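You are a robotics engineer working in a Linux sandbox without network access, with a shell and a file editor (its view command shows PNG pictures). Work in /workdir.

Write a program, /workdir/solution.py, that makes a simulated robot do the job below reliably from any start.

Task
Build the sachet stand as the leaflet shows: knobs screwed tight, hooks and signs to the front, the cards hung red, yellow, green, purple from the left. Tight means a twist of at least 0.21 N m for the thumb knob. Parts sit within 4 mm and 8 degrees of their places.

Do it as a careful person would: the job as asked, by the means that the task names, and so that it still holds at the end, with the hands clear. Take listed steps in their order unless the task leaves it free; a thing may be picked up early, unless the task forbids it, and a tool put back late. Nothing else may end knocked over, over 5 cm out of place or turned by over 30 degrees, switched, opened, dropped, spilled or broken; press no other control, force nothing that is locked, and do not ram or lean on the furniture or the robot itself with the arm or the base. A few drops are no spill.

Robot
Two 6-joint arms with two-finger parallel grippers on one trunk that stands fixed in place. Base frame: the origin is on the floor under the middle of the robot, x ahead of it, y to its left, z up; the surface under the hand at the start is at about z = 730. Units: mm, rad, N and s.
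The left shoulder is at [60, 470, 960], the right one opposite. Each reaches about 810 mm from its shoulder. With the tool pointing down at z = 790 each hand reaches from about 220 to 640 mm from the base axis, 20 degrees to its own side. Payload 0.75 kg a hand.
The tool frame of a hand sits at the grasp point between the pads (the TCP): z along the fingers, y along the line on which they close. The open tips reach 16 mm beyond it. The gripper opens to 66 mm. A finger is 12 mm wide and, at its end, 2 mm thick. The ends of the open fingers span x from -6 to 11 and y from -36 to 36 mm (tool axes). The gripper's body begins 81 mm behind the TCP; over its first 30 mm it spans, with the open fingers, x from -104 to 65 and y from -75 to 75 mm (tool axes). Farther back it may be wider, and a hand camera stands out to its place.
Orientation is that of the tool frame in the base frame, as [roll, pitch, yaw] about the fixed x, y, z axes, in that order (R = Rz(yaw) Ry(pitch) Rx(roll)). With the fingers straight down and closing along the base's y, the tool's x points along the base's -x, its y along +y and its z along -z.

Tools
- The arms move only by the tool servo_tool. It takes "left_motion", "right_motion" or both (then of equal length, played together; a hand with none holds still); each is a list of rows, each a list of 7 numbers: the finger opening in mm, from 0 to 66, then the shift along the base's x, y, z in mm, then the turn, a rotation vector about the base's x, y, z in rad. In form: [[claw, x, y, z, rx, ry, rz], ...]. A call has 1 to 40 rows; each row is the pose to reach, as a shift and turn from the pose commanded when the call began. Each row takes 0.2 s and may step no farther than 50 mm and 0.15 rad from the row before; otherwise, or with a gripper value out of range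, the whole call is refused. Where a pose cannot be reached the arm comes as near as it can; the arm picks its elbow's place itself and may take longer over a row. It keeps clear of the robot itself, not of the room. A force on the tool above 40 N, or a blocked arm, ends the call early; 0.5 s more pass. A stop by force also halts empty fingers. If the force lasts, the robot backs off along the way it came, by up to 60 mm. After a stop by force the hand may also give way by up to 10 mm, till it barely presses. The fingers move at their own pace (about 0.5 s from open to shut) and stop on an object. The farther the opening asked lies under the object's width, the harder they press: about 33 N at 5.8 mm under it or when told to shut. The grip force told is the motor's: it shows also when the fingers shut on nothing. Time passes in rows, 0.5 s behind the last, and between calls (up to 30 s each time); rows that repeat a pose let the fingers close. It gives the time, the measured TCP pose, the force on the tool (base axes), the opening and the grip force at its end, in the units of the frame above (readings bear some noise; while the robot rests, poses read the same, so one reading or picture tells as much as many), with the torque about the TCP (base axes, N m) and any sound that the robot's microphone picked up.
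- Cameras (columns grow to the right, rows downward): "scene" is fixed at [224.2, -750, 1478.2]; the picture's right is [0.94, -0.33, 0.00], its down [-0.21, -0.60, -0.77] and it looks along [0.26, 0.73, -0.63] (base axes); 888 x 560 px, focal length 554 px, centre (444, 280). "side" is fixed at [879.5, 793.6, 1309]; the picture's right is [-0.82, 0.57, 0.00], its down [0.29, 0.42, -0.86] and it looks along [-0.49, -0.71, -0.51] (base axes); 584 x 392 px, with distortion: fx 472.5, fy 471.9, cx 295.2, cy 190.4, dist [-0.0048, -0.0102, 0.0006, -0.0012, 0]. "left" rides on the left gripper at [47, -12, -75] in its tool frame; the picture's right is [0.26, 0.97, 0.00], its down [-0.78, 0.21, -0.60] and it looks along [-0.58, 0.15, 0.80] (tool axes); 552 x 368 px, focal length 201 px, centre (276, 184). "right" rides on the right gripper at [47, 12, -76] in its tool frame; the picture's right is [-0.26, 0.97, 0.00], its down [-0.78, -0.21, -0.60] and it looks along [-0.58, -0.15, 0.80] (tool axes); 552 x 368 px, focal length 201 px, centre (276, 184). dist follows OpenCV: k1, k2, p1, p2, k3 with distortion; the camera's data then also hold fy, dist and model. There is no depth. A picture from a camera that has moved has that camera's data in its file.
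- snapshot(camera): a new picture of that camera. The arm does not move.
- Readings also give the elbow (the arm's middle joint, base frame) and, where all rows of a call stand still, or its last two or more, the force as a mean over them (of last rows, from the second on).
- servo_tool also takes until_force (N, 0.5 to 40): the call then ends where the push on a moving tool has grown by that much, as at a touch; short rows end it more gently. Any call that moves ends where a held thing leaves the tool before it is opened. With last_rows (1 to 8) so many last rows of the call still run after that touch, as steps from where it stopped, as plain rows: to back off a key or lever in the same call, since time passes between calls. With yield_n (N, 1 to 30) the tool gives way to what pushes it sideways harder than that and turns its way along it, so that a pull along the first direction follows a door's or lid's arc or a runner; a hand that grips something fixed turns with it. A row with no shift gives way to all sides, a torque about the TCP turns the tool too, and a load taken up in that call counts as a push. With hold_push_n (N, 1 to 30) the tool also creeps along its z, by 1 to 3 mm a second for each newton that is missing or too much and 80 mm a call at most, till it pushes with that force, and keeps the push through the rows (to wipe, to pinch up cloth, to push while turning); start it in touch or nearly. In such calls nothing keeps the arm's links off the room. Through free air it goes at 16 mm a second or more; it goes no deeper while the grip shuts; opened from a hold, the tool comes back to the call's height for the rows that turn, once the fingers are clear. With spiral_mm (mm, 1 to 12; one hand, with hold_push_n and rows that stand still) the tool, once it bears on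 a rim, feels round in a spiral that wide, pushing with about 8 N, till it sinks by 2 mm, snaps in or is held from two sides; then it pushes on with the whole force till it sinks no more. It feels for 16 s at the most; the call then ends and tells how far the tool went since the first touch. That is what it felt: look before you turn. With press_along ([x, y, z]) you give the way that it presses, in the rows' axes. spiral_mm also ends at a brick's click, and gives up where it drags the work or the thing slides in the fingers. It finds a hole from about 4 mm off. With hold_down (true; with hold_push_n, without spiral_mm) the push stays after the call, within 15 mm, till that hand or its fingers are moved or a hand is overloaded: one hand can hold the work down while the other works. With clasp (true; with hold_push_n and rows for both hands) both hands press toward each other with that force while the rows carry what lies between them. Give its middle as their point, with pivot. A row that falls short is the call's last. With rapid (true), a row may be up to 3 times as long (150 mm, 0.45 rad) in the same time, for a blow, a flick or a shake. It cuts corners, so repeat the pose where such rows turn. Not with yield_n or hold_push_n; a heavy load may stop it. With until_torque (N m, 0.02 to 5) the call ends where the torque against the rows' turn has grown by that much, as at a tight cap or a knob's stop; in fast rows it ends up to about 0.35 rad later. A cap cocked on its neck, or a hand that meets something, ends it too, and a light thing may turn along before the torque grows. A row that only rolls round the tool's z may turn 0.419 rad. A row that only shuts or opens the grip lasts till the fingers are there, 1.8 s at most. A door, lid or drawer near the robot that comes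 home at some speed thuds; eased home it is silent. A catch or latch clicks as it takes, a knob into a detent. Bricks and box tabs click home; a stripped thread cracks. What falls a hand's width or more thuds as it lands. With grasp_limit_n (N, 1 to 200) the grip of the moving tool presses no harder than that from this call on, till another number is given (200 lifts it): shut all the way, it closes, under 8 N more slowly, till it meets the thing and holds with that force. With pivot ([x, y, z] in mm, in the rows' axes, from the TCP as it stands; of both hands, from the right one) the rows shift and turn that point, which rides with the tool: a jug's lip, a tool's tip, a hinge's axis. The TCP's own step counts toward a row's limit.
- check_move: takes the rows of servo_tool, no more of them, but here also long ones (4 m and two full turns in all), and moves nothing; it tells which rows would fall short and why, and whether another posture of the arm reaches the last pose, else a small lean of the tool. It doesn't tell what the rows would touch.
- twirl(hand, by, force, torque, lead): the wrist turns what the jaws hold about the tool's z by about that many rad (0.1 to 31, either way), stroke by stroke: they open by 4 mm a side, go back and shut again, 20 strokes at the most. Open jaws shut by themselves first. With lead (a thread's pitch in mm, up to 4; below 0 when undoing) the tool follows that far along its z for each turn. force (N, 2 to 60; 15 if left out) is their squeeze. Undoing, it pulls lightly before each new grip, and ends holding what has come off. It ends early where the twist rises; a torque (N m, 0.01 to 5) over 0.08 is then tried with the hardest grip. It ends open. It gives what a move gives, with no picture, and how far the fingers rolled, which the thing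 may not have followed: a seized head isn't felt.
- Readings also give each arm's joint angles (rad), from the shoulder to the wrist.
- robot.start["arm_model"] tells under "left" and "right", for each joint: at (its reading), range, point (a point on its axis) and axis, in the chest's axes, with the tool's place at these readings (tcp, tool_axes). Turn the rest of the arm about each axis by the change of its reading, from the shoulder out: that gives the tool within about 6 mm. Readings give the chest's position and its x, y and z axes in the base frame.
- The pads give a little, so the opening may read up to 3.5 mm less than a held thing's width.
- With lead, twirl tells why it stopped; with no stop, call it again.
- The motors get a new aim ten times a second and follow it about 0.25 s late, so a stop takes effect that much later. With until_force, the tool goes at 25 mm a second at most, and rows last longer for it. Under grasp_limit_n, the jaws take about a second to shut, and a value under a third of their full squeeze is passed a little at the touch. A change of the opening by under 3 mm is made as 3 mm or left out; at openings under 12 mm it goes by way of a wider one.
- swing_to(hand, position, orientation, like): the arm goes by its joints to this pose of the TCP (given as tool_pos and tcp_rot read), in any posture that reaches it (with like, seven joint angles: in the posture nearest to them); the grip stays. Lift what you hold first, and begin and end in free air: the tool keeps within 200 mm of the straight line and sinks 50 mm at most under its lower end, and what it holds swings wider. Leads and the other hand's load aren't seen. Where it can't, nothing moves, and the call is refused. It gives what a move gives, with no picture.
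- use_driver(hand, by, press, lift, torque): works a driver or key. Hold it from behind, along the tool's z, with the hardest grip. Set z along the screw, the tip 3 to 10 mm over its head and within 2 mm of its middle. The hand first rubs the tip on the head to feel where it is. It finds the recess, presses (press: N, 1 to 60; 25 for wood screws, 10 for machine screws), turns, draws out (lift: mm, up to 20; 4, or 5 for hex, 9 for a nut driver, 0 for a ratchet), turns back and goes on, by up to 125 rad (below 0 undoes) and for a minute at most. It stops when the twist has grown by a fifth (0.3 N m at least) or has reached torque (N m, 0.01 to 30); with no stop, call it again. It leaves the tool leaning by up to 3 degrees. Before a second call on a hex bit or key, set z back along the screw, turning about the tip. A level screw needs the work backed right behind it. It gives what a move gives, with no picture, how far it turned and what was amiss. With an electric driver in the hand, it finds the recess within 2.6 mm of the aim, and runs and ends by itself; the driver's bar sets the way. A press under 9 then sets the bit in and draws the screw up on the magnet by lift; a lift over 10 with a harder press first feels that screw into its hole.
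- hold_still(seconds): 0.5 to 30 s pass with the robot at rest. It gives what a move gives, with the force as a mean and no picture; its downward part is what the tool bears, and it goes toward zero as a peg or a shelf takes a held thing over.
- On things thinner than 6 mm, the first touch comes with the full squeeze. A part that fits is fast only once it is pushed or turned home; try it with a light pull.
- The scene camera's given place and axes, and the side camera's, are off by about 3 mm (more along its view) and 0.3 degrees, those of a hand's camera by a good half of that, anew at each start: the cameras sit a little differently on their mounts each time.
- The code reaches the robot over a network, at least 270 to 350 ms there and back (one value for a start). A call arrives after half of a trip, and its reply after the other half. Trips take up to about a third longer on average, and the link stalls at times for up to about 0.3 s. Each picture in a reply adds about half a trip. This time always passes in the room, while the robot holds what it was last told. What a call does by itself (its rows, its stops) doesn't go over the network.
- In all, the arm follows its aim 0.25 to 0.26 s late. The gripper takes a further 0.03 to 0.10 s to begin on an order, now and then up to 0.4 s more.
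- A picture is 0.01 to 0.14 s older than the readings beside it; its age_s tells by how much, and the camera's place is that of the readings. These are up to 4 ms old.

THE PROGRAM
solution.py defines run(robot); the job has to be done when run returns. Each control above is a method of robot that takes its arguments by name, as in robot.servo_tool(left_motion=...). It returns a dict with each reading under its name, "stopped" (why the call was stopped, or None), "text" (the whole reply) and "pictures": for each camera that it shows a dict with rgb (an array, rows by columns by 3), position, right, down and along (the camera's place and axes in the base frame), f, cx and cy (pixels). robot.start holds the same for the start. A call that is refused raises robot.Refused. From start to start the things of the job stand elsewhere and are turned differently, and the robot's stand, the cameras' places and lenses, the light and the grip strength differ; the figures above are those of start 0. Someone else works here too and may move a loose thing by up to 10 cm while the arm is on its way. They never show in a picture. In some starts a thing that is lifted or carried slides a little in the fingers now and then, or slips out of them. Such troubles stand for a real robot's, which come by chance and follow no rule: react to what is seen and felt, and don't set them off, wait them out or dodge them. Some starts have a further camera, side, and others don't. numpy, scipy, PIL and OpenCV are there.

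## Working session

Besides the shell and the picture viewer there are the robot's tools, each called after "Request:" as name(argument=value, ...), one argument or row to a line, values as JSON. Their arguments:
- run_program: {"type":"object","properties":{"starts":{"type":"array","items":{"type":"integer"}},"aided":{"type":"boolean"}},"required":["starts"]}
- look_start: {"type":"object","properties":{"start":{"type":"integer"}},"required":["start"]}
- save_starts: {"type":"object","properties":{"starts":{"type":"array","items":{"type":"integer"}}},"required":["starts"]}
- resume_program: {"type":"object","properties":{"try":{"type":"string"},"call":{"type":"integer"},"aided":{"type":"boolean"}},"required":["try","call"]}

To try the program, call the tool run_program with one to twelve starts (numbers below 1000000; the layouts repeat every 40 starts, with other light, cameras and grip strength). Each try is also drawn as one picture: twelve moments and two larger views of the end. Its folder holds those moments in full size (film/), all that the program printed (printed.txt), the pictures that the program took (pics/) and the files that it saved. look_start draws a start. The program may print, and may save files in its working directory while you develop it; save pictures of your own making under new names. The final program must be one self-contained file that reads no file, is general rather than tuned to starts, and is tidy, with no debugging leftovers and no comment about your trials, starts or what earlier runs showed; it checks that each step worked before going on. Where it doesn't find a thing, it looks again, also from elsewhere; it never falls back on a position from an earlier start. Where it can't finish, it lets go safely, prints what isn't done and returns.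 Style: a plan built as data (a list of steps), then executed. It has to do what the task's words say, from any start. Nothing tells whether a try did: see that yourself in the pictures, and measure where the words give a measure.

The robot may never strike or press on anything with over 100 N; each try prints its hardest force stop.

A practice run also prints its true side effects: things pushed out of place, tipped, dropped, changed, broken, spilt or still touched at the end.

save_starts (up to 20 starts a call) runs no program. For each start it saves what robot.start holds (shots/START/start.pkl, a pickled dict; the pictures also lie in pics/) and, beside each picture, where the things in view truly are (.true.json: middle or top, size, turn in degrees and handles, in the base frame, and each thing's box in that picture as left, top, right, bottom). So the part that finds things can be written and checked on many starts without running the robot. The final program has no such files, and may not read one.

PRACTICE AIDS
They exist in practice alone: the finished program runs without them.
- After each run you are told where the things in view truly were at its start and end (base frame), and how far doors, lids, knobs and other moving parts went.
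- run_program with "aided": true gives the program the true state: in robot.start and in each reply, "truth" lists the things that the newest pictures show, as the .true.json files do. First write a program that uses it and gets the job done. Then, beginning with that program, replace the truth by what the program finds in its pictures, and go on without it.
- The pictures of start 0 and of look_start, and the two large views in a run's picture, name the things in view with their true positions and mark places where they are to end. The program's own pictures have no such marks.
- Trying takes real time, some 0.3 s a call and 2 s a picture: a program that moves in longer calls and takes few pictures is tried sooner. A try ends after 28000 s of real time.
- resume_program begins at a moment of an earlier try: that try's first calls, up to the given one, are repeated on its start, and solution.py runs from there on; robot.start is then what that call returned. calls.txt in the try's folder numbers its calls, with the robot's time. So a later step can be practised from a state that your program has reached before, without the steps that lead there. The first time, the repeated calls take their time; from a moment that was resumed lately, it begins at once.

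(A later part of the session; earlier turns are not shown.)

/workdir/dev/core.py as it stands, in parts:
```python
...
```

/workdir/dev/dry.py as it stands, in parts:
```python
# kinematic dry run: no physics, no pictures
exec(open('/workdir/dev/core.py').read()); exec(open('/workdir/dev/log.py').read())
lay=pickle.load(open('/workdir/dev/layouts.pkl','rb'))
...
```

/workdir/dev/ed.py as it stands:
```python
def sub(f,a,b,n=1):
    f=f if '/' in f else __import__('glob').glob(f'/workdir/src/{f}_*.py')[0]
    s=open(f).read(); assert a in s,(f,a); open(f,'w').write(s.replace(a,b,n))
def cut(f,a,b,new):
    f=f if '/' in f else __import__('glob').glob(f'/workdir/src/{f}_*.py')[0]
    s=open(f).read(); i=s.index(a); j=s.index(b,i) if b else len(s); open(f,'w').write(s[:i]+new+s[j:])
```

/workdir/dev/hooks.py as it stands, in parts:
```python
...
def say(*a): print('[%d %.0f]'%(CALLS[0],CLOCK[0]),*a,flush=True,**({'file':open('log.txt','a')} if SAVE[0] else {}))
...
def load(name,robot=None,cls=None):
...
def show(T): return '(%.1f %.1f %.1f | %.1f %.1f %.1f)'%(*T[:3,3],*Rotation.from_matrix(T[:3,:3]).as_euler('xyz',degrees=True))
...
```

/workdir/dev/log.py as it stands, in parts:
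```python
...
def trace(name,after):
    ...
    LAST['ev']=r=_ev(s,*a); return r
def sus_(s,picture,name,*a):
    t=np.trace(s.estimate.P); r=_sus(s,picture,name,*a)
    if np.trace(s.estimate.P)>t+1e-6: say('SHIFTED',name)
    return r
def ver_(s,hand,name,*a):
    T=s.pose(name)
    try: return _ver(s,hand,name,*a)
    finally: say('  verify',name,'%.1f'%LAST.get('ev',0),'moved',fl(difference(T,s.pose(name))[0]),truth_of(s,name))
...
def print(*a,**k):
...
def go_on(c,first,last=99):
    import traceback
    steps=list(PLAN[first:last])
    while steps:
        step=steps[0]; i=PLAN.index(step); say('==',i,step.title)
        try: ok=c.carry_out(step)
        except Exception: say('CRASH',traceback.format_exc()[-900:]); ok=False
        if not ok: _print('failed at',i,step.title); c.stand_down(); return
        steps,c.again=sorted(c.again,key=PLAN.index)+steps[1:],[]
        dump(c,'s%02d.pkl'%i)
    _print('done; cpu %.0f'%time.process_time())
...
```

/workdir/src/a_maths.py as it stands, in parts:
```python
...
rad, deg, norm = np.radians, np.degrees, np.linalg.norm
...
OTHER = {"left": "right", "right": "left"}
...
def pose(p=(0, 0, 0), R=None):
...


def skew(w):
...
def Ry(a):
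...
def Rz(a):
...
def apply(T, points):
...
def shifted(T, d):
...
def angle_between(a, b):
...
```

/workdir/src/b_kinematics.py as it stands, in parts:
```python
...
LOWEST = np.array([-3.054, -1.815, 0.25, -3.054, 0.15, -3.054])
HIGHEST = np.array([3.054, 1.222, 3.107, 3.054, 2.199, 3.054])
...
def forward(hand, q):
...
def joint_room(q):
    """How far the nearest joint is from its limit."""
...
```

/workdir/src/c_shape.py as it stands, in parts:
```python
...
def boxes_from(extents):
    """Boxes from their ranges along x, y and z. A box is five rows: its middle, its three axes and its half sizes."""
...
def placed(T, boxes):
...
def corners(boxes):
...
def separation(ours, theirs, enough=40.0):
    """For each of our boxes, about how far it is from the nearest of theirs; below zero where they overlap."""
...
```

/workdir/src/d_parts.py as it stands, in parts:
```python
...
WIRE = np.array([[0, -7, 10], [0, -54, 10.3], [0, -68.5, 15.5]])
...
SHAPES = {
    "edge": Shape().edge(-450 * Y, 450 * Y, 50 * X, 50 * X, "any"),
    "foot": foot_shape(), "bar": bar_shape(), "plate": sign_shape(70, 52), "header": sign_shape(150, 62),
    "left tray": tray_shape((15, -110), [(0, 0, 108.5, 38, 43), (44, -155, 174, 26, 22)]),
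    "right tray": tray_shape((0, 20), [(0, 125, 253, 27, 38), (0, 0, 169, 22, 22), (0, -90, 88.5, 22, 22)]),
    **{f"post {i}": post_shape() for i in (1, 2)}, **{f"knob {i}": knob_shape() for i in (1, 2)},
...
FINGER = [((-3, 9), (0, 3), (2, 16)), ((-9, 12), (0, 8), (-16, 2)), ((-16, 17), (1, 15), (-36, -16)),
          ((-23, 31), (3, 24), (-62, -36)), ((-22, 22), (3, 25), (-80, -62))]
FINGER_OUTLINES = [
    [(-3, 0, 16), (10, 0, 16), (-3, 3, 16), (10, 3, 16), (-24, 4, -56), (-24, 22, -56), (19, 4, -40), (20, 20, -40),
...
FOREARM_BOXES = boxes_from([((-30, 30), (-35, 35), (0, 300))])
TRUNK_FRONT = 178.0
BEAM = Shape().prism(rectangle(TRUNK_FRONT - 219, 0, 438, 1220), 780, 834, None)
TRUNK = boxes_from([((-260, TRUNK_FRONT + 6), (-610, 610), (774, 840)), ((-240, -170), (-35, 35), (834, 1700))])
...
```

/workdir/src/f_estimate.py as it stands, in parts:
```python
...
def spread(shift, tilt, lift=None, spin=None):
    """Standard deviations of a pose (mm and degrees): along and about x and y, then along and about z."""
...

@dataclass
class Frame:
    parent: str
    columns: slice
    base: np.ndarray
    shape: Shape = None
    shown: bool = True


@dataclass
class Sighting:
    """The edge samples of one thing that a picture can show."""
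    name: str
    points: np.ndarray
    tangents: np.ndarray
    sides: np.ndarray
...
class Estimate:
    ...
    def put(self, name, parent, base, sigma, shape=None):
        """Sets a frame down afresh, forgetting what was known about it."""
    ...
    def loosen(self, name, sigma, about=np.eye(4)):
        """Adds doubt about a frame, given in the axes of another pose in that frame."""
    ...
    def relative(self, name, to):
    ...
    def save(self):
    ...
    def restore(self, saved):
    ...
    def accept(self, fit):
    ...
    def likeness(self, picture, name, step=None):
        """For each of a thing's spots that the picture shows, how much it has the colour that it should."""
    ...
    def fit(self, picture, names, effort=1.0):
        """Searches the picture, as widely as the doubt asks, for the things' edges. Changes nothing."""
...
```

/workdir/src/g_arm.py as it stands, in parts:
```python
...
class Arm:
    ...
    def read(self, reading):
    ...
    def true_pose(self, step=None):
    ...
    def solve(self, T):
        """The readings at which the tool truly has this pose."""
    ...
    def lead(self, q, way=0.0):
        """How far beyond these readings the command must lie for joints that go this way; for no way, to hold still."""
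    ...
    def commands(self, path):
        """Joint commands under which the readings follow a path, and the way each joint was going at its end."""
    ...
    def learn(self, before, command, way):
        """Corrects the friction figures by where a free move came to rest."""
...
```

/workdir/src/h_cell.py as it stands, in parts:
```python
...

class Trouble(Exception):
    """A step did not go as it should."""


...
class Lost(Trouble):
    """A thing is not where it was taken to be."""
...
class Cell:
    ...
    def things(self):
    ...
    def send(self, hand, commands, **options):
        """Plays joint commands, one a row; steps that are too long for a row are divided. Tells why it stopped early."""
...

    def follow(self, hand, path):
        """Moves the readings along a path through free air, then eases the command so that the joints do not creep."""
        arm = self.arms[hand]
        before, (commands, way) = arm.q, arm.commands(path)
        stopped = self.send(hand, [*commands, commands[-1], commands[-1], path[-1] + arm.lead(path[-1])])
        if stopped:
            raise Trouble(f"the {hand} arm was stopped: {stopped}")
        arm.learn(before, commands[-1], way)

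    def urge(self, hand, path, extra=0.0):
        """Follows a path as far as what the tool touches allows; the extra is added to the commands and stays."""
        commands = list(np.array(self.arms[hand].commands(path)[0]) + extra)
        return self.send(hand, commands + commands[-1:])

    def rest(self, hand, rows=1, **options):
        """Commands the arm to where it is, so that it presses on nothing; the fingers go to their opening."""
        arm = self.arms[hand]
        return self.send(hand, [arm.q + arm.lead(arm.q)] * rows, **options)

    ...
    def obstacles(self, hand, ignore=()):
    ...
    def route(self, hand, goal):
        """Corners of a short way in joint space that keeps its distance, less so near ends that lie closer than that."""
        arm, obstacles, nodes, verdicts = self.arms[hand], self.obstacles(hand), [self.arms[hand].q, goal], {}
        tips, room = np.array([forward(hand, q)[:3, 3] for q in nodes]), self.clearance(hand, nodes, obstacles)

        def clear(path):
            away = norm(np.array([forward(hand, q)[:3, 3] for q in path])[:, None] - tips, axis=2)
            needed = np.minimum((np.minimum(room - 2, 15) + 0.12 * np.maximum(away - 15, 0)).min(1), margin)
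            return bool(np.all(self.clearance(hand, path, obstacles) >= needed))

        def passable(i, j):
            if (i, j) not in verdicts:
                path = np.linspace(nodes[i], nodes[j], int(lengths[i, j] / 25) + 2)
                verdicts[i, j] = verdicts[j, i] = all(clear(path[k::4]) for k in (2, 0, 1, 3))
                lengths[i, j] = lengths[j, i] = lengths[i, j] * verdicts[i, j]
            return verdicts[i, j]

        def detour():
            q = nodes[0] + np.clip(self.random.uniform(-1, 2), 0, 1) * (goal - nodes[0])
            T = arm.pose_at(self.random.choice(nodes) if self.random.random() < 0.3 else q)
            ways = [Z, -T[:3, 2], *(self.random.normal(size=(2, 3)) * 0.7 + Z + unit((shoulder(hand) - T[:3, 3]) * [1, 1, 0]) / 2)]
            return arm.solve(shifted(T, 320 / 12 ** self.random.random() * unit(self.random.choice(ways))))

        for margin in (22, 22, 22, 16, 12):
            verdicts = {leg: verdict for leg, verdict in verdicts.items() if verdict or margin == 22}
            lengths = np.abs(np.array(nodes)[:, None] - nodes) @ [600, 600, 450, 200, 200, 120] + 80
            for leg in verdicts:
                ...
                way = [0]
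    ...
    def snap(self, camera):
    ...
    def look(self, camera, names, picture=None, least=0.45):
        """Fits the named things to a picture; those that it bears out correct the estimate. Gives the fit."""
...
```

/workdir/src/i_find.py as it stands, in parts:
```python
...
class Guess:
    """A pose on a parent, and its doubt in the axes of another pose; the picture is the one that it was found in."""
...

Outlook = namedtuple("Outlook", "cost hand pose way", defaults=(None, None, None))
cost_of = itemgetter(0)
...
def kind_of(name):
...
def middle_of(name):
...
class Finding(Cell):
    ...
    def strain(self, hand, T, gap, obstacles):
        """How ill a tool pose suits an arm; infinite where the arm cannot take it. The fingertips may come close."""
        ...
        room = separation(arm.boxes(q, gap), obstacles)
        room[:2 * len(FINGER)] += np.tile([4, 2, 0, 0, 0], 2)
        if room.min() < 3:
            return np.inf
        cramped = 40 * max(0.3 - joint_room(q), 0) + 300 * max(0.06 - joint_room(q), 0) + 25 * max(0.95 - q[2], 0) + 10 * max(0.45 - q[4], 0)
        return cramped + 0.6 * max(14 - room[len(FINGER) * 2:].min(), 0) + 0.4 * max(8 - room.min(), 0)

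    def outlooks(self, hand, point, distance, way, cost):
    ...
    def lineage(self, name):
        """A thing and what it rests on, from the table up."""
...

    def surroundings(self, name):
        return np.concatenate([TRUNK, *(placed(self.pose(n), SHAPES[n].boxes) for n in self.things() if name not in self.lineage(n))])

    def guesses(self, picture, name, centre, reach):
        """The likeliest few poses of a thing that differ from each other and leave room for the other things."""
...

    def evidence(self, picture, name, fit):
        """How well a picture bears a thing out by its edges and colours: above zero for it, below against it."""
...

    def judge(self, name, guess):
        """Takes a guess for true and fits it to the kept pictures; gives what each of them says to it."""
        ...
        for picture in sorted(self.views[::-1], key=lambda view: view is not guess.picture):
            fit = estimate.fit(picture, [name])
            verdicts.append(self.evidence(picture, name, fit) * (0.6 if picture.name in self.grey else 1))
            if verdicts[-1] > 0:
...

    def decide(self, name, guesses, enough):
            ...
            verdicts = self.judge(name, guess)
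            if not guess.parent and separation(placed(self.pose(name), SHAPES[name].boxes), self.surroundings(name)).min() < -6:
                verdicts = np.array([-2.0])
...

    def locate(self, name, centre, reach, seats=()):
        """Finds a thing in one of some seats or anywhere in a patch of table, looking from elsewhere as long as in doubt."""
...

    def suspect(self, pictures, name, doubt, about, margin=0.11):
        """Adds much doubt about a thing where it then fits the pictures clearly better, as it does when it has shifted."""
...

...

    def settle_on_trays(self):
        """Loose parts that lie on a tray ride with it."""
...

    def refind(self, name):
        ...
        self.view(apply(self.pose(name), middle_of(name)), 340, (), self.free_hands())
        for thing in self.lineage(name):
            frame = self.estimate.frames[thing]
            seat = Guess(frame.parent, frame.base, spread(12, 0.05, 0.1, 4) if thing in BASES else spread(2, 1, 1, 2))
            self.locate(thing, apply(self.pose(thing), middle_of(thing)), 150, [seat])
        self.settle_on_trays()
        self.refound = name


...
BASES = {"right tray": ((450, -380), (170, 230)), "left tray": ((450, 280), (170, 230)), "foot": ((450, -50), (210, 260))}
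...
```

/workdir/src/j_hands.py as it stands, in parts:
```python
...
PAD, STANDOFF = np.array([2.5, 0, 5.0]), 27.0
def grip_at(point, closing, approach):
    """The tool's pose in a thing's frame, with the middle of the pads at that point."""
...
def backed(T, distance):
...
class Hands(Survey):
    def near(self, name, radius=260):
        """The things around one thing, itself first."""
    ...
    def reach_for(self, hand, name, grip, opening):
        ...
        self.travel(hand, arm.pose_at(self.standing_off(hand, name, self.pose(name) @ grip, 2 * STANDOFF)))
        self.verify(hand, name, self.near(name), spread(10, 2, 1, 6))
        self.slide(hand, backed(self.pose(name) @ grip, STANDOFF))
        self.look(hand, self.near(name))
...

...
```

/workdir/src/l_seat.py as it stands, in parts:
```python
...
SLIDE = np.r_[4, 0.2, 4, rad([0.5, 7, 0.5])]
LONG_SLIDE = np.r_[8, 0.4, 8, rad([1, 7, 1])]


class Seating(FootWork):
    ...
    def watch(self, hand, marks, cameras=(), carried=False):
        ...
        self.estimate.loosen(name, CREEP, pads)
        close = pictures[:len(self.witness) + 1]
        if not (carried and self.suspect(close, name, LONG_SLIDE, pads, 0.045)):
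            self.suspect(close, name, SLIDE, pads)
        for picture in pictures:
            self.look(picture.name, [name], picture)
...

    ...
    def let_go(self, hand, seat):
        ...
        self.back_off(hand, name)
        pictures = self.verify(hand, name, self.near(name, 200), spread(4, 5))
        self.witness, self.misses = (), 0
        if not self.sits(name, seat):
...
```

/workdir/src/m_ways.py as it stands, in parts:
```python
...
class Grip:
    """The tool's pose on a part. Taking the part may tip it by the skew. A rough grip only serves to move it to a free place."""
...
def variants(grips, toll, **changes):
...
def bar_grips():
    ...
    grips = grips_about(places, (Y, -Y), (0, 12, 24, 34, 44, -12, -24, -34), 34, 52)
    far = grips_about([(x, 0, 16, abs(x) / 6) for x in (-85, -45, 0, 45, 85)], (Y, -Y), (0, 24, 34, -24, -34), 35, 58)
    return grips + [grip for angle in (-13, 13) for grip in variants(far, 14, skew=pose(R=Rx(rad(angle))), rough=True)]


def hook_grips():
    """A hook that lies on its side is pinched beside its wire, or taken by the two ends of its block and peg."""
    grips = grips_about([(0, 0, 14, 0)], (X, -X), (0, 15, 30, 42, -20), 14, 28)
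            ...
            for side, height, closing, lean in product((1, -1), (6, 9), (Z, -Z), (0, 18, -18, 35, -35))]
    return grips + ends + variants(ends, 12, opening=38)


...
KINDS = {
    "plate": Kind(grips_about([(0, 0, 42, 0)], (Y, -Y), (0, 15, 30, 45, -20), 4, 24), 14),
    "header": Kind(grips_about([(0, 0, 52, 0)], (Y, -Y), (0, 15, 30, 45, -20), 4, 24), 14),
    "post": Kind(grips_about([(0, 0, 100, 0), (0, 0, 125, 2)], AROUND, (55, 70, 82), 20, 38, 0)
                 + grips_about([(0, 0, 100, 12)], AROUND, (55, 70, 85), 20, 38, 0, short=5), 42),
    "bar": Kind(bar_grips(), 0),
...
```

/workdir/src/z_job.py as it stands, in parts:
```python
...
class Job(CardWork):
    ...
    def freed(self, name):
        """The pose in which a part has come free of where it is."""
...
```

```bash
cd /workdir; cat > /tmp/e2.py <<'E'
exec(open('/workdir/dev/ed.py').read())
# ---- follow
cut('h','    def follow(self, hand, path):','    def urge(','''    def follow(self, hand, path):
        """Moves the readings along a path through free air, then eases the command so that the joints do not creep.

        An arm that is nearly straight reads its own friction as a large force; after such a stop it goes on more slowly.
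        """
        arm = self.arms[hand]
        for _ in range(4):
            before, (commands, way) = arm.q, arm.commands(path)
            stopped = self.send(hand, [*commands, commands[-1], commands[-1], path[-1] + arm.lead(path[-1])])
            if not stopped:
                return arm.learn(before, commands[-1], way)
            if "force" not in stopped or arm.q[2] > STRAIGHT:
                break
            path = [arm.q, *path[min(np.abs(np.array(path) - arm.q).sum(1).argmin() + 1, len(path) - 1):]]
            path = [q for a, b in zip(path, path[1:]) for q in ([(a + b) / 2, b] if a[2] < STRAIGHT else [b])]
        raise Trouble(f"the {hand} arm was stopped: {stopped}")

''')
sub('h','''class Trouble(Exception):''','''STRAIGHT = 1.05


class Trouble(Exception):''')
# ---- route
cut('h','        tips, room = np.array([forward(hand, q)','        def passable','''        wider = np.zeros(len(arm.boxes(goal, arm.gap)))
        if arm.held:
            wider[len(SLACK):] = 0.05 * np.ptp(corners(SHAPES[arm.held].boxes).reshape(-1, 3), axis=0).max()

        def survey(path):
            boxes = np.concatenate([arm.boxes(q, arm.gap) for q in path])
            return corners(boxes)[:, ::7].reshape(len(path), -1, 2, 3), separation(boxes, obstacles, 56.0).reshape(len(path), -1)

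        def clear(path):
            places, room = survey(path)
            away = norm(places[:, None] - ends, axis=4).max(3)
            needed = (np.minimum(room_at_ends - 2, margin / 2.5) + margin / 160 * np.maximum(away - 15, 0)).min(1)
            return bool(np.all(room >= np.minimum(needed, margin * (1 + wider / 38))))

''')
sub('h','''        for margin in (22, 22, 22, 16, 12):
            verdicts = {leg: verdict for leg, verdict in verdicts.items() if verdict or margin == 22}
''','''        ends, room_at_ends = survey(nodes)
        for margin in (38, 38, 38, 28, 20, 14, 10):
            verdicts = {leg: verdict for leg, verdict in verdicts.items() if verdict or margin == 38}
''')
sub('d','''TRUNK_FRONT = 178.0''','''SLACK = np.array([4, 2, 0, 0, 0] * 2 + [-2] * 4 + [-12] * 3)
TRUNK_FRONT = 178.0''')
# ---- strain
sub('i','''        room[:2 * len(FINGER)] += np.tile([4, 2, 0, 0, 0], 2)
''','''        room[:len(SLACK)] += SLACK
''')
sub('i','''        cramped = 40 * max(0.3 - joint_room(q), 0) + 300 * max(0.06 - joint_room(q), 0) + 25 * max(0.95 - q[2], 0) + 10 * max(0.45 - q[4], 0)
        return cramped + 0.6 * max(14 - room[len(FINGER) * 2:].min(), 0) + 0.4 * max(8 - room.min(), 0)
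''','''        lacks = [(40, 0.3 - joint_room(q)), (300, 0.06 - joint_room(q)), (25, STRAIGHT - q[2]), (40, 0.75 - q[2]), (10, 0.45 - q[4]),
                 (0.6, 14 - room[2 * len(FINGER):].min()), (0.4, 8 - room.min())]
        return sum(weight * max(lack, 0) for weight, lack in lacks)
''')
# ---- company
cut('i','    def surroundings(self, name):','    def guesses(','''    def company(self, name):
        """A thing and all that rests on it."""
        return [name] + [n for n in self.things() if name in self.lineage(n)[:-1]]

    def surroundings(self, name):
        """The room that other things take; a tray or the foot would push the parts aside."""
        others = [n for n in self.things() if name not in self.lineage(n) and (n in BASES or name not in BASES)]
        return np.concatenate([TRUNK, *(placed(self.pose(n), SHAPES[n].boxes) for n in others)])

''')
cut('i','    def evidence(self, picture, name, fit):','    def judge(','''    def evidence(self, picture, fit):
        """How well a picture bears the fitted things out by their edges and colours: above zero for them, below against."""
        colours = np.concatenate([self.estimate.likeness(picture, name, fit.step) for name in fit.counts])
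        weight = min(len(colours), 8)
        share = (12 * fit.share + weight * colours.sum() / max(len(colours), 1)) / (12 + weight)
        return (share - 0.6) * np.sqrt(sum(fit.counts.values()))

''')
sub('i','''            fit = estimate.fit(picture, [name])
            verdicts.append(self.evidence(picture, name, fit) *''','''            fit = estimate.fit(picture, self.company(name))
            verdicts.append(self.evidence(picture, fit) *''')
sub('i','if not guess.parent and separation(placed(self.pose(name)','if guess.picture and separation(placed(self.pose(name)')
cut('i','    def suspect(self','    def settle_on_trays','''    def suspect(self, pictures, name, suspicions):
        """Adds much doubt about a thing where it then fits the pictures clearly better, as it does when it has shifted."""
        estimate, before, trials = self.estimate, self.estimate.save(), []
        for suspicion in (Suspicion(np.zeros(6), margin=0), *suspicions):
            suspicion.raise_about(estimate, name)
            doubted, fits = estimate.save(), []
            for picture in pictures:
                fits.append(estimate.fit(picture, [name], 3 if trials else 1))
                if fits[-1].merit > 0.51:
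                    estimate.accept(fits[-1])
            merit = np.average([fit.merit for fit in fits], weights=[np.sqrt(fit.counts[name] + 0.01) for fit in fits])
            if not trials or merit > 0.55 and self.in_touch(name):
                trials.append((suspicion.margin - merit, doubted))
            estimate.restore(before)
        estimate.restore(min(trials, key=cost_of)[1])
        return min(trials, key=cost_of) is not trials[0]

    def in_touch(self, name):
        """A held thing has to be between the pads."""
        pads = [placed(arm.true_pose(), PADS) for arm in self.arms.values() if arm.held == name]
        return all(separation(placed(self.pose(name), SHAPES[name].boxes), pad).min() < 1 for pad in pads)

    def roll_call(self, picture):
        """Makes sure that a picture does not show a tray or the foot to have been moved."""
        estimate = self.estimate
        for name in sorted(set(BASES) & set(self.things()) - {self.refound}):
            here, before = estimate.fit(picture, self.company(name)), estimate.save()
            if here.counts[name] < 30 or here.merit > 0.66:
                continue
            for guess in self.guesses(picture, name, apply(self.pose(name), middle_of(name)), 115):
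                estimate.put(name, None, guess.base, np.zeros(6))
                estimate.loosen(name, guess.doubt, guess.about)
                there = estimate.fit(picture, self.company(name))
                estimate.restore(before)
                if there.counts[name] >= 30 and there.merit > max(here.merit + 0.15, 0.66):
                    raise Lost(name, "has been moved")

    def borne_out(self, name, pictures):
        return sum(self.evidence(picture, self.estimate.fit(picture, self.company(name))) for picture in pictures)

    def verify(self, pictures, name, marks, doubt):
        """Fits a thing and its neighbours to some pictures, and makes sure that it is there."""
        self.suspect(pictures, name, [Suspicion(doubt, pose(middle_of(name), self.pose(name)[:3, :3].T))])
        for picture in pictures:
            self.look(picture.name, marks, picture)
        if self.borne_out(name, pictures) < -1.2 and name != self.refound:
            raise Lost(name)
        self.refound = None

''')
sub('i','''Outlook = namedtuple(''','''@dataclass
class Suspicion:
    """That a thing has moved: by about a shift, with this doubt, both in the axes of a pose in its own frame."""
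    doubt: np.ndarray
    about: np.ndarray = field(default_factory=pose)
    shift: tuple = (0, 0, 0)
    margin: float = 0.11

    def raise_about(self, estimate, name):
        frame = estimate.frames[name]
        frame.base = frame.base @ pose(self.about[:3, :3] @ self.shift)
        estimate.loosen(name, self.doubt, self.about)


Outlook = namedtuple(''')
sub('i','''        for thing in self.lineage(name):
            frame = self.estimate.frames[thing]
            seat = Guess(frame.parent, frame.base, spread(12, 0.05, 0.1, 4) if thing in BASES else spread(2, 1, 1, 2))
            self.locate(thing, apply(self.pose(thing), middle_of(thing)), 150, [seat])
''','''        for thing in self.lineage(name):
            frame = self.estimate.frames[thing]
            seat = Guess(frame.parent, frame.base, spread(12, 0.05, 0.1, 4) if thing in BASES else spread(2, 1, 1, 2))
            if thing == name or self.borne_out(thing, self.views) < 1.5:
                self.locate(thing, apply(self.pose(thing), middle_of(thing)), 150, [seat])
''')
sub('d','''FINGER_OUTLINES = [''','''PADS = boxes_from([((-3, 9), (-8, 8), (-6, 16))])
FINGER_OUTLINES = [''')
sub('j','''        self.verify(hand, name, self.near(name), spread(10, 2, 1, 6))
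''','''        picture = self.snap(hand)
        self.roll_call(picture)
        self.verify([picture], name, self.near(name), spread(10, 2, 1, 6))
''')
sub('l','''        pictures = self.verify(hand, name, self.near(name, 200), spread(4, 5))
''','''        pictures = [self.snap(camera) for camera in (hand, *self.witness)]
        self.verify(pictures, name, self.near(name, 200), spread(4, 5))
''')
sub('l','''LONG_SLIDE = np.r_[8, 0.4, 8, rad([1, 7, 1])]
''','''SINKING = np.r_[1.5, 0.2, 4.5, rad([0.5, 2.5, 0.5])]
''')
sub('l','''        close = pictures[:len(self.witness) + 1]
        if not (carried and self.suspect(close, name, LONG_SLIDE, pads, 0.045)):
            self.suspect(close, name, SLIDE, pads)
''','''        down = -self.arms[hand].true_pose()[2, :3]
        sunk = Suspicion(SINKING, pads @ pose(R=Ry(np.arctan2(down[0], down[2]))), 10 * Z, 0.05)
        self.suspect(pictures[:len(self.witness) + 1], name, [Suspicion(SLIDE, pads)] + [sunk] * carried)
''')
sub('m','''    return grips + ends + variants(ends, 12, opening=38)
''','''    wires = [Grip(8 - y / 5 + 0.1 * abs(lean), grip_at((5 * side, y, 10), closing, Rz(rad(lean)) @ X * -side), 3.5, 22, rough=True)
             for side, y, closing, lean in product((1, -1), (-22, -36), (Z, -Z), (0, 25, -25))]
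    return grips + ends + variants(ends, 12, opening=38) + wires
''')
sub('m','''"""A hook that lies on its side is pinched beside its wire, or taken by the two ends of its block and peg."""''','''"""A hook that lies on its side is pinched beside its wire, or moved by its wire or by the ends of its block and peg."""''')
sub('m','''for x in (-85, -45, 0, 45, 85)], (Y, -Y), (0, 24, 34, -24, -34), 35, 58)''','''for x in (-50, -25, 0, 25, 50)], (Y, -Y), (0, 24, 34, 44, -24, -34), 35, 58)''')
sub('m','(x, 0, 16, abs(x) / 6)','(x, 0, 16, x * x / 100)')
# dev
sub('/workdir/dev/log.py','''def sus_(s,picture,name,*a):
    t=np.trace(s.estimate.P); r=_sus(s,picture,name,*a)
    if np.trace(s.estimate.P)>t+1e-6: say('SHIFTED',name)''','''def sus_(s,picture,name,*a):
    T=s.pose(name); r=_sus(s,picture,name,*a)
    if r: say('SHIFTED',name,'DOWN'*int(norm(T-s.pose(name))>3))''')
sub('/workdir/dev/log.py','''def ver_(s,hand,name,*a):''','''def ver_(s,hand,name,*a):
    LAST['ev']=0''')
sub('/workdir/dev/log.py',"say('==',i,step.title)","say('==',i,step.title,'rss %.0f'%(__import__('resource').getrusage(0).ru_maxrss/1024))")
E
python3 /tmp/e2.py; cat dev/st1.py | head -30; cd dev; cat > t2.py <<'E'
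from rp import *
import sys
for r,s,tag,f,a in ((45,62,'s14',Job.fit_hook,0),(44,62,'s14',Job.fit_hook,0),(44,69,'s14',Job.fit_hook,0),(44,44,'s06',Job.fit_bar,None),(45,44,'s06',Job.fit_bar,None),(44,45,'s06',Job.fit_bar,None)):
    d='../runs/%03d_start%d/'%(r,s)
    if not os.path.exists(d+tag+'.pkl'): tag=sorted(glob.glob(d+'s??.pkl'))[-1][-7:-4]
    c=load(d+tag+'.pkl'); t=time.time()
    class Stop(Exception): pass
    def park(h): raise Stop()
    c.park=park; wf=c.way_for
    def w(name,*k):
        r=wf(name,*k); G=KINDS[kind_of(name)].grips; print(s,tag,name,show(c.pose(name)),round(r[0],1),[(h,n,apply(G[n].pose,PAD).round(),int(angle_between(G[n].pose[:3,2],-Z)),G[n].rough,x.on,x.frame(c.estimate)[:3,3].round()) for h,n,x in r[1]],'%.0fs'%(time.time()-t)); return r
    c.way_for=w
    try: f(c,*([a] if a is not None else []))
    except (Stop,Trouble) as e: print(repr(e))
E
python3 t2.py
```

```text
import glob,re,sys,numpy as np,collections
runs=sys.argv[1:]
print('slides: change of TRUE in-tool position between first watch and later / vs nominal')
miss=collections.defaultdict(list)
for r in runs:
  for d in sorted(glob.glob(f'/workdir/runs/{r}_*')):
    try: L=open(d+'/log.txt',errors='ignore').read().split('\n')
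    except: continue
    cur=None; out=[]; n=0; prev=None
    for i,l in enumerate(L):
        m=re.search(r'took (\S+)',l)
        if m: cur=m[1] if m[1] not in('red','yellow','green','purple') else 'card'; n=0; prev=None; first=True
        if 'feel_in' in l: n+=1
        if 'seated' in l and cur: miss[cur].append(n); cur=None
        m=re.match(r'\[(\d+) .*held (.*) in tool (.*) \| .*truth d\[(.*?)\].*ref +d\[(.*?)\]',l)
        if m:
            t=np.array(m[3].split(),float); e=np.array(m[4].split(),float)-np.array(m[5].split(),float)
            sh=any('SHIFTED' in x for x in L[i-4:i])
            if np.linalg.norm(e)>4.5 or (prev is not None and np.linalg.norm(t-prev)>3.5): out.append('%s %s%s dt%s err%s'%(m[1],m[2][:4],'*'*sh,'' if prev is None else (t-prev).round().astype(int),e.round().astype(int)))
            prev=t
    if out: print(d[-11:],'; '.join(re.sub(' +',' ',o) for o in out[:7]))
for k,v in miss.items(): print(k,len(v),sorted(collections.Counter(v).items()))
62 s14 hook 4 (458.9 246.4 740.7 | 172.2 79.5 56.8) inf [] 0s
62 s14 hook 4 (458.9 246.4 740.7 | 172.2 79.5 56.8) inf [] 1s
Trouble('no hand can take the hook 4 to its place')
62 s14 hook 4 (462.3 246.8 740.6 | -174.3 77.0 75.1) inf [] 0s
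62 s14 hook 4 (462.3 246.8 740.6 | -174.3 77.0 75.1) inf [] 1s
Trouble('no hand can take the hook 4 to its place')
69 s14 hook 1 (316.3 371.1 745.9 | -77.1 -79.4 171.9) inf [] 4s
69 s14 hook 1 (316.3 371.1 745.9 | -77.1 -79.4 171.9) 52.3 [('left', 35, array([6., 0., 3.]), 90, True, 'left tray', array([585., 564., 737.])), ('left', 12, array([ 9.,  0., 20.]), 42, False, 'left tray', array([361., 389., 752.]))] 7s
Stop()
44 s06 bar (636.7 270.1 734.3 | -14.8 -0.0 -89.0) inf [] 2s
44 s06 bar (636.7 270.1 734.3 | -14.8 -0.0 -89.0) inf [] 3s
Trouble('no hand can take the bar to its place')
44 s06 bar (634.7 268.0 734.4 | -14.5 0.0 -89.1) 103.6 [('left', 192, array([-25.,   0.,  16.]), 34, True, 'left tray', array([ 346., -161.,  730.])), ('right', 9, array([ 0.,  0., 12.]), 12, False, 'foot', array([ 483., -191.,  938.]))] 3s
Stop()
45 s06 bar (493.0 277.2 737.8 | 0.1 -0.0 76.1) 39.9 [('left', 0, array([ 0.,  0., 12.]), 0, False, 'left tray', array([331., 291., 738.])), ('left', 60, array([-30.,   0.,  13.]), 44, False, 'foot', array([ 343., -160.,  938.]))] 19s
Stop()
```

```bash
cd /workdir/dev; cat > why2.py <<'E'
from rp import *
def why(c,h,T,gap,obs):
    a=c.arms[h]; q=a.solve(T)
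    if joint_room(q)<.02 or q[2]<.42: return 'J%d(%.2f,q2 %.2f)'%(np.argmin(np.minimum(q-LOWEST,HIGHEST-q)),joint_room(q),q[2])
    B=a.boxes(q,gap); room=separation(B,obs); room[:17]+=SLACK; i=room.argmin()
    j=int(np.argmin([separation(B[i:i+1],obs[k:k+1])[0] for k in range(len(obs))]))
    return 'ok%.0f'%c.strain(h,T,gap,obs) if room.min()>=3 else 'b%d:%.0f@%s'%(i,room.min(),obs[j,0].round().astype(int))
def whys(c,name,h,sel=lambda g:True):
    obs=c.obstacles(h,[name,OTHER[h]])
    for n,g in enumerate(KINDS[kind_of(name)].grips):
        T=c.pose(name)@g.skew@g.pose
        if sel(g) and T[2,2]<-0.3: print(n,apply(g.pose,PAD).round().astype(int),'tilt %.0f'%angle_between(T[:3,2],-Z),'op',g.opening,why(c,h,T,g.opening,obs),'|',why(c,h,backed(T,30),g.opening,obs),'|',why(c,h,c.freed(name)@g.skew@g.pose,g.opening,obs))
E
python3 - <<'E'
from why2 import *
c=load('../runs/045_start62/s14.pkl'); print(show(c.pose('left tray')),show(c.pose('foot')), apply(c.pose('hook 4'),WIRE).round(), apply(c.estimate.relative('hook 4','left tray'),np.r_[WIRE,[[0,0,-12],[0,0,18]]]).round())
whys(c,'hook 4','left',lambda g:g.rough)
E
```

```text
(618.3 386.7 729.8 | -0.0 0.0 -93.5) (380.4 14.1 730.2 | -0.2 -0.0 -90.4) [[448. 241. 739.]
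 [406. 260. 737.]
 [391. 262. 736.]] [[ 156. -161.    9.]
 [ 139. -204.    8.]
 [ 138. -220.    6.]
 [ 139. -146.   13.]
 [ 166. -157.    8.]]
22 [-12   0  15] tilt 34 op 28 b13:-48@[410 150 838] | b13:-47@[410 150 838] | b13:-48@[410 150 838]
23 [-13   0  10] tilt 11 op 28 b12:-40@[410 150 838] | b12:-39@[410 150 838] | b12:-40@[410 150 838]
24 [-12   0  15] tilt 34 op 28 b13:-48@[410 150 838] | b13:-53@[409  13 945] | b13:-51@[409  13 945]
25 [-13   0  10] tilt 11 op 28 b14:-4@[410 147 964] | b11:-6@[410 150 838] | b11:-1@[410 150 838]
48 [-6  0  3] tilt 11 op 46 b10:-4@[410 150 838] | b10:-9@[410 150 838] | b10:-4@[410 150 838]
49 [-6  0  3] tilt 22 op 46 b1:-0@[461 352 745] | ok8 | ok7
50 [-6  0  3] tilt 19 op 46 b10:-2@[410 150 838] | b10:3@[410 150 838] | b10:-2@[410 150 838]
51 [-6  0  3] tilt 38 op 46 b1:-3@[461 352 745] | ok4 | ok5
52 [-6  0  3] tilt 35 op 46 b0:-2@[461 352 745] | J1(0.02,q2 0.61) | ok14
53 [-6  0  3] tilt 11 op 46 b10:-4@[410 150 838] | b10:-9@[410 150 838] | b10:-4@[410 150 838]
54 [-6  0  3] tilt 22 op 46 b6:0@[461 352 745] | b10:2@[410 150 838] | b10:2@[410 150 838]
55 [-6  0  3] tilt 19 op 46 b5:-2@[461 352 745] | ok5 | b10:2@[410 150 838]
56 [-6  0  3] tilt 38 op 46 b6:-2@[461 352 745] | ok4 | ok6
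57 [-6  0  3] tilt 35 op 46 b5:-2@[461 352 745] | J1(-0.03,q2 0.54) | ok15
58 [-9  0  3] tilt 11 op 46 b10:-5@[410 150 838] | b10:-10@[410 150 838] | b10:-4@[410 150 838]
59 [-9  0  3] tilt 22 op 46 b0:1@[461 352 745] | ok8 | ok8
60 [-9  0  3] tilt 19 op 46 b10:-2@[410 150 838] | b10:3@[410 150 838] | b10:-2@[410 150 838]
61 [-9  0  3] tilt 38 op 46 b1:-0@[461 352 745] | ok4 | ok5
62 [-9  0  3] tilt 35 op 46 b0:-2@[461 352 745] | ok39 | ok14
63 [-9  0  3] tilt 11 op 46 b10:-5@[410 150 838] | b10:-10@[410 150 838] | b10:-4@[410 150 838]
64 [-9  0  3] tilt 22 op 46 b5:1@[461 352 745] | b10:1@[410 150 838] | b10:2@[410 150 838]
65 [-9  0  3] tilt 19 op 46 b5:-1@[461 352 745] | ok5 | b10:1@[410 150 838]
66 [-9  0  3] tilt 38 op 46 b5:1@[461 352 745] | ok5 | ok6
67 [-9  0  3] tilt 35 op 46 b5:-2@[461 352 745] | J1(-0.02,q2 0.54) | ok15
88 [-6  0  3] tilt 11 op 38 b10:-4@[410 150 838] | b10:-9@[410 150 838] | b10:-4@[410 150 838]
89 [-6  0  3] tilt 22 op 38 b1:-1@[461 352 745] | ok8 | ok7
90 [-6  0  3] tilt 19 op 38 b10:-2@[410 150 838] | b10:3@[410 150 838] | b10:-2@[410 150 838]
91 [-6  0  3] tilt 38 op 38 b1:-4@[461 352 745] | ok4 | ok5
92 [-6  0  3] tilt 35 op 38 b0:2@[461 352 745] | J1(0.02,q2 0.61) | ok14
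93 [-6  0  3] tilt 11 op 38 b10:-4@[410 150 838] | b10:-9@[410 150 838] | b10:-4@[410 150 838]
94 [-6  0  3] tilt 22 op 38 b6:-0@[461 352 745] | b10:2@[410 150 838] | b10:2@[410 150 838]
95 [-6  0  3] tilt 19 op 38 b10:1@[410 150 838] | ok5 | b10:2@[410 150 838]
96 [-6  0  3] tilt 38 op 38 b6:-3@[461 352 745] | ok4 | ok6
97 [-6  0  3] tilt 35 op 38 b5:1@[461 352 745] | J1(-0.03,q2 0.54) | ok15
98 [-9  0  3] tilt 11 op 38 b10:-5@[410 150 838] | b10:-10@[410 150 838] | b10:-4@[410 150 838]
99 [-9  0  3] tilt 22 op 38 b1:2@[461 352 745] | ok8 | ok8
100 [-9  0  3] tilt 19 op 38 b10:-2@[410 150 838] | b10:3@[410 150 838] | b10:-2@[410 150 838]
101 [-9  0  3] tilt 38 op 38 b1:-1@[461 352 745] | ok4 | ok5
102 [-9  0  3] tilt 35 op 38 b0:2@[461 352 745] | ok39 | ok14
103 [-9  0  3] tilt 11 op 38 b10:-5@[410 150 838] | b10:-10@[410 150 838] | b10:-4@[410 150 838]
104 [-9  0  3] tilt 22 op 38 b10:1@[410 150 838] | b10:1@[410 150 838] | b10:2@[410 150 838]
105 [-9  0  3] tilt 19 op 38 b10:1@[410 150 838] | ok5 | b10:1@[410 150 838]
106 [-9  0  3] tilt 38 op 38 b6:0@[461 352 745] | ok5 | ok6
107 [-9  0  3] tilt 35 op 38 b5:2@[461 352 745] | J1(-0.02,q2 0.54) | ok15
120 [ -5 -22  10] tilt 11 op 22 b10:-7@[410 150 838] | b10:-11@[410 150 838] | b10:-7@[410 150 838]
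121 [ -5 -22  10] tilt 28 op 22 b0:-1@[508 379 734] | ok5 | ok5
122 [ -5 -22  10] tilt 26 op 22 b10:-11@[410 150 838] | b10:-7@[410 150 838] | b10:-10@[410 150 838]
123 [ -5 -22  10] tilt 11 op 22 b10:-9@[410 150 838] | b10:-13@[410 150 838] | b10:-9@[410 150 838]
124 [ -5 -22  10] tilt 28 op 22 b5:-1@[508 379 734] | ok4 | ok5
125 [ -5 -22  10] tilt 26 op 22 b10:-10@[410 150 838] | b10:-3@[410 150 838] | b10:-10@[410 150 838]
126 [ -5 -36  10] tilt 11 op 22 b0:0@[508 379 734] | b10:1@[410 150 838] | b10:1@[410 150 838]
127 [ -5 -36  10] tilt 28 op 22 b0:-1@[508 379 734] | ok5 | ok6
128 [ -5 -36  10] tilt 26 op 22 b10:-10@[410 150 838] | b10:-15@[410 150 838] | b10:-9@[410 150 838]
129 [ -5 -36  10] tilt 11 op 22 b10:-3@[410 150 838] | b10:-4@[410 150 838] | b10:-3@[410 150 838]
130 [ -5 -36  10] tilt 28 op 22 b5:-1@[508 379 734] | ok5 | ok5
131 [ -5 -36  10] tilt 26 op 22 b10:-10@[410 150 838] | b10:-15@[410 150 838] | b10:-9@[410 150 838]
```

```bash
cd /workdir; ls runs/045_start62/o | tail -5; ls runs/045_start62/pics | tail -4; grep -a "found hook\|REFOUND\|edge" runs/045_start62/log.txt | cut -c1-150; ls runs/045_start62/o/*.jpg | head -30 | xargs -n1 basename | tr '\n' ' '
```

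```text
0832_side.pkl
0836_scene.jpg
0836_scene.pkl
0837_side.jpg
0837_side.pkl
876_side.json
876_side.png
877_scene.json
877_scene.png
[55 179] REFOUND right tray None 
[203 460] REFOUND left tray None 
0002_scene.jpg 0003_side.jpg 0010_view 0.jpg 0013_view 1.jpg 0015_view 2.jpg 0019_view 3.jpg 0023_view 0.jpg 0025_view 1.jpg 0028_left.jpg 0030_left.jpg 0036_left.jpg 0037_scene.jpg 0039_left.jpg 0040_scene.jpg 0044_left.jpg 0050_scene.jpg 0051_side.jpg 0055_view 0.jpg 0058_right.jpg 0060_right.jpg 0066_right.jpg 0067_scene.jpg 0069_right.jpg 0070_scene.jpg 0074_right.jpg 0077_left.jpg 0079_left.jpg 0084_left.jpg 0085_scene.jpg 0087_left.jpg 
```

```bash
cd /workdir; python3 - <<'E'
import cv2,numpy as np
d='runs/045_start62/o/'
a=cv2.imread(d+'0023_view 0.jpg'); b=cv2.imread(d+'0025_view 1.jpg')
cv2.imwrite('v/a.png',cv2.resize(np.hstack([a,b]),None,fx=.8,fy=.8,interpolation=cv2.INTER_AREA))
E
```

```text
(no output)
```

View /workdir/v/a.png

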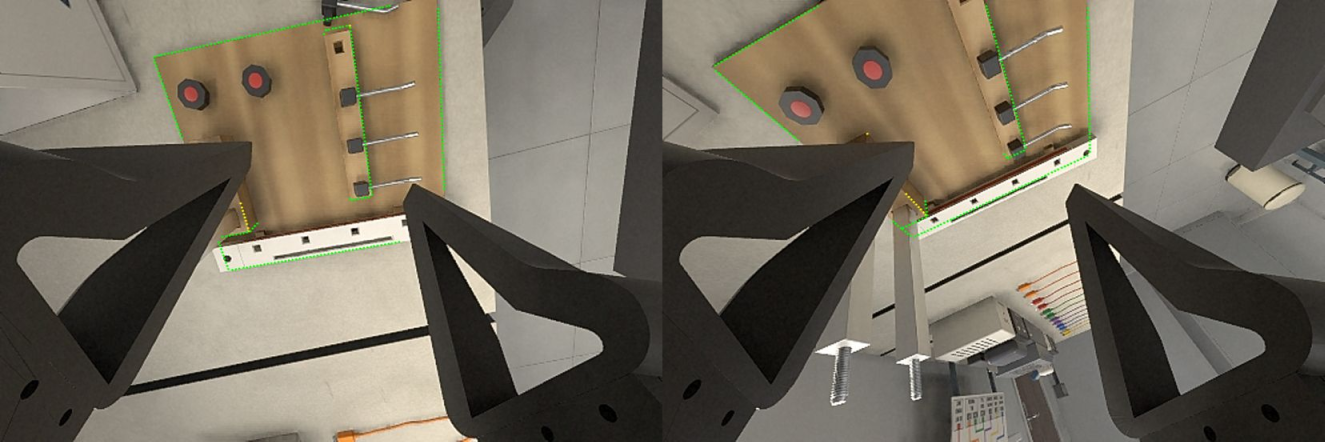

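```bash
cd /workdir/dev; python3 - <<'E'
exec(open('/workdir/dev/ed.py').read())
sub('m','''    wires = [Grip(8 - y / 5 + 0.1 * abs(lean), grip_at((5 * side, y, 10), closing, Rz(rad(lean)) @ X * -side), 3.5, 22, rough=True)
             for side, y, closing, lean in product((1, -1), (-22, -36), (Z, -Z), (0, 25, -25))]
''','''    wires = [Grip(3 * short - y / 5, backed(grip_at((0, y, 10), closing, Rz(rad(lean)) @ X * -side), short), 3.5, 20, rough=True)
             for side, y, short, closing, lean in product((1, -1), (-20, -34), (5, 8, 10), (Z, -Z), (0, 22, -22))]
''')
E
python3 - <<'E'
from why2 import *
for r in (44,45):
    c=load('../runs/0%d_start62/s14.pkl'%r); whys(c,'hook 4','left',lambda g:g.width<4 and g.cost>28 and g.pose[2,1]>0)
c=load('../runs/044_start44/s06.pkl'); print(show(c.pose('left tray')))
whys(c,'bar','left',lambda g:g.rough and g.pose[0,3]<5 and g.skew[2,1]>0)
E
```

```text
156 [-10 -20  10] tilt 13 op 20 b10:-13@[403 150 839] | b10:-19@[403 150 839] | b10:-12@[403 150 839]
157 [ -9 -24  10] tilt 24 op 20 b10:-1@[403 150 839] | ok3 | b10:-1@[403 150 839]
158 [ -9 -16  10] tilt 26 op 20 ok10 | ok8 | ok10
168 [ -8 -34  10] tilt 13 op 20 b10:-13@[403 150 839] | b10:-18@[403 150 839] | b10:-12@[403 150 839]
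169 [ -7 -37  10] tilt 24 op 20 ok3 | ok0 | ok1
170 [ -7 -31  10] tilt 26 op 20 b10:-9@[403 150 839] | b10:1@[403 150 839] | b10:-9@[403 150 839]
174 [-10 -34  10] tilt 13 op 20 b10:-13@[403 150 839] | b10:-19@[403 150 839] | b10:-12@[403 150 839]
175 [ -9 -38  10] tilt 24 op 20 ok2 | ok0 | ok1
176 [ -9 -30  10] tilt 26 op 20 b10:-8@[403 150 839] | b10:1@[403 150 839] | b10:-8@[403 150 839]
156 [-10 -20  10] tilt 11 op 20 b10:-9@[410 150 838] | b10:-13@[410 150 838] | b10:-8@[410 150 838]
157 [ -9 -24  10] tilt 26 op 20 ok6 | ok2 | ok3
158 [ -9 -16  10] tilt 23 op 20 b10:-12@[410 150 838] | b10:-8@[410 150 838] | b10:-11@[410 150 838]
168 [ -8 -34  10] tilt 11 op 20 b10:-1@[410 150 838] | b10:-1@[410 150 838] | b10:-1@[410 150 838]
169 [ -7 -37  10] tilt 26 op 20 b0:1@[508 379 734] | ok3 | ok4
170 [ -7 -31  10] tilt 23 op 20 b10:-10@[410 150 838] | b10:-16@[410 150 838] | b10:-10@[410 150 838]
174 [-10 -34  10] tilt 11 op 20 b10:-1@[410 150 838] | b10:-1@[410 150 838] | b10:-1@[410 150 838]
175 [ -9 -38  10] tilt 26 op 20 b0:3@[508 379 734] | ok3 | ok3
176 [ -9 -30  10] tilt 23 op 20 b10:-11@[410 150 838] | b10:-16@[410 150 838] | b10:-10@[410 150 838]
(584.9 170.9 730.0 | 0.1 -0.0 -88.9)
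172 [-50   0  16] tilt 2 op 58 J1(-0.10,q2 0.33) | J1(-0.10,q2 0.22) | J1(-0.08,q2 0.33)
173 [-50   0  16] tilt 24 op 58 J1(-0.28,q2 0.01) | J2(-0.28,q2 -0.03) | J1(-0.27,q2 0.01)
174 [-50   0  16] tilt 34 op 58 J1(-0.36,q2 -0.08) | J2(-0.38,q2 -0.13) | J1(-0.34,q2 -0.08)
175 [-50   0  16] tilt 44 op 58 J1(-0.44,q2 -0.18) | J2(-0.49,q2 -0.24) | J1(-0.42,q2 -0.17)
176 [-50   0  16] tilt 24 op 58 ok25 | ok19 | ok21
177 [-50   0  16] tilt 34 op 58 ok25 | ok16 | ok19
178 [-50   0  16] tilt 2 op 58 J1(-0.07,q2 0.38) | J1(-0.05,q2 0.32) | J1(-0.06,q2 0.38)
179 [-50   0  16] tilt 24 op 58 ok24 | ok18 | ok20
180 [-50   0  16] tilt 34 op 58 ok26 | ok16 | ok20
181 [-50   0  16] tilt 44 op 58 J1(-0.00,q2 0.73) | ok25 | J1(0.02,q2 0.74)
182 [-50   0  16] tilt 24 op 58 J1(-0.28,q2 0.02) | J2(-0.26,q2 -0.01) | J1(-0.26,q2 0.02)
183 [-50   0  16] tilt 34 op 58 J1(-0.35,q2 -0.07) | J2(-0.37,q2 -0.12) | J1(-0.33,q2 -0.06)
184 [-25   0  16] tilt 2 op 58 J1(-0.19,q2 0.15) | J1(-0.14,q2 0.14) | J1(-0.17,q2 0.15)
185 [-25   0  16] tilt 24 op 58 J1(-0.32,q2 -0.06) | J2(-0.35,q2 -0.10) | J2(-0.31,q2 -0.06)
186 [-25   0  16] tilt 34 op 58 J2(-0.41,q2 -0.16) | J2(-0.46,q2 -0.21) | J2(-0.41,q2 -0.16)
187 [-25   0  16] tilt 44 op 58 J2(-0.51,q2 -0.26) | J2(-0.58,q2 -0.33) | J2(-0.51,q2 -0.26)
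188 [-25   0  16] tilt 24 op 58 ok38 | ok23 | ok32
189 [-25   0  16] tilt 34 op 58 ok33 | ok18 | ok27
190 [-25   0  16] tilt 2 op 58 J1(-0.18,q2 0.16) | J1(-0.14,q2 0.15) | J1(-0.17,q2 0.16)
191 [-25   0  16] tilt 24 op 58 ok36 | ok22 | ok31
192 [-25   0  16] tilt 34 op 58 ok33 | ok18 | ok27
193 [-25   0  16] tilt 44 op 58 J1(-0.01,q2 0.71) | ok23 | J1(0.01,q2 0.72)
194 [-25   0  16] tilt 24 op 58 J1(-0.31,q2 -0.05) | J2(-0.34,q2 -0.09) | J1(-0.30,q2 -0.05)
195 [-25   0  16] tilt 34 op 58 J2(-0.40,q2 -0.15) | J2(-0.45,q2 -0.20) | J2(-0.39,q2 -0.14)
196 [ 0  0 16] tilt 2 op 58 J1(-0.21,q2 0.09) | J1(-0.17,q2 0.08) | J1(-0.20,q2 0.09)
197 [ 0  0 16] tilt 24 op 58 J2(-0.39,q2 -0.14) | J2(-0.43,q2 -0.18) | J2(-0.39,q2 -0.14)
198 [ 0  0 16] tilt 34 op 58 J2(-0.50,q2 -0.25) | J2(-0.55,q2 -0.30) | J2(-0.49,q2 -0.24)
200 [ 0  0 16] tilt 24 op 58 J1(-0.02,q2 0.55) | ok33 | J1(-0.00,q2 0.55)
201 [ 0  0 16] tilt 34 op 58 J1(0.00,q2 0.64) | ok22 | J1(0.02,q2 0.65)
202 [ 0  0 16] tilt 2 op 58 J1(-0.21,q2 0.10) | J1(-0.16,q2 0.09) | J1(-0.20,q2 0.10)
203 [ 0  0 16] tilt 24 op 58 J1(-0.01,q2 0.56) | ok30 | J1(0.00,q2 0.57)
204 [ 0  0 16] tilt 34 op 58 J1(-0.00,q2 0.65) | ok21 | J1(0.02,q2 0.66)
205 [ 0  0 16] tilt 44 op 58 J1(-0.02,q2 0.68) | ok27 | J1(-0.00,q2 0.69)
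206 [ 0  0 16] tilt 24 op 58 J2(-0.37,q2 -0.12) | J2(-0.42,q2 -0.17) | J2(-0.37,q2 -0.12)
207 [ 0  0 16] tilt 34 op 58 J2(-0.48,q2 -0.23) | J2(-0.54,q2 -0.29) | J2(-0.48,q2 -0.23)
```

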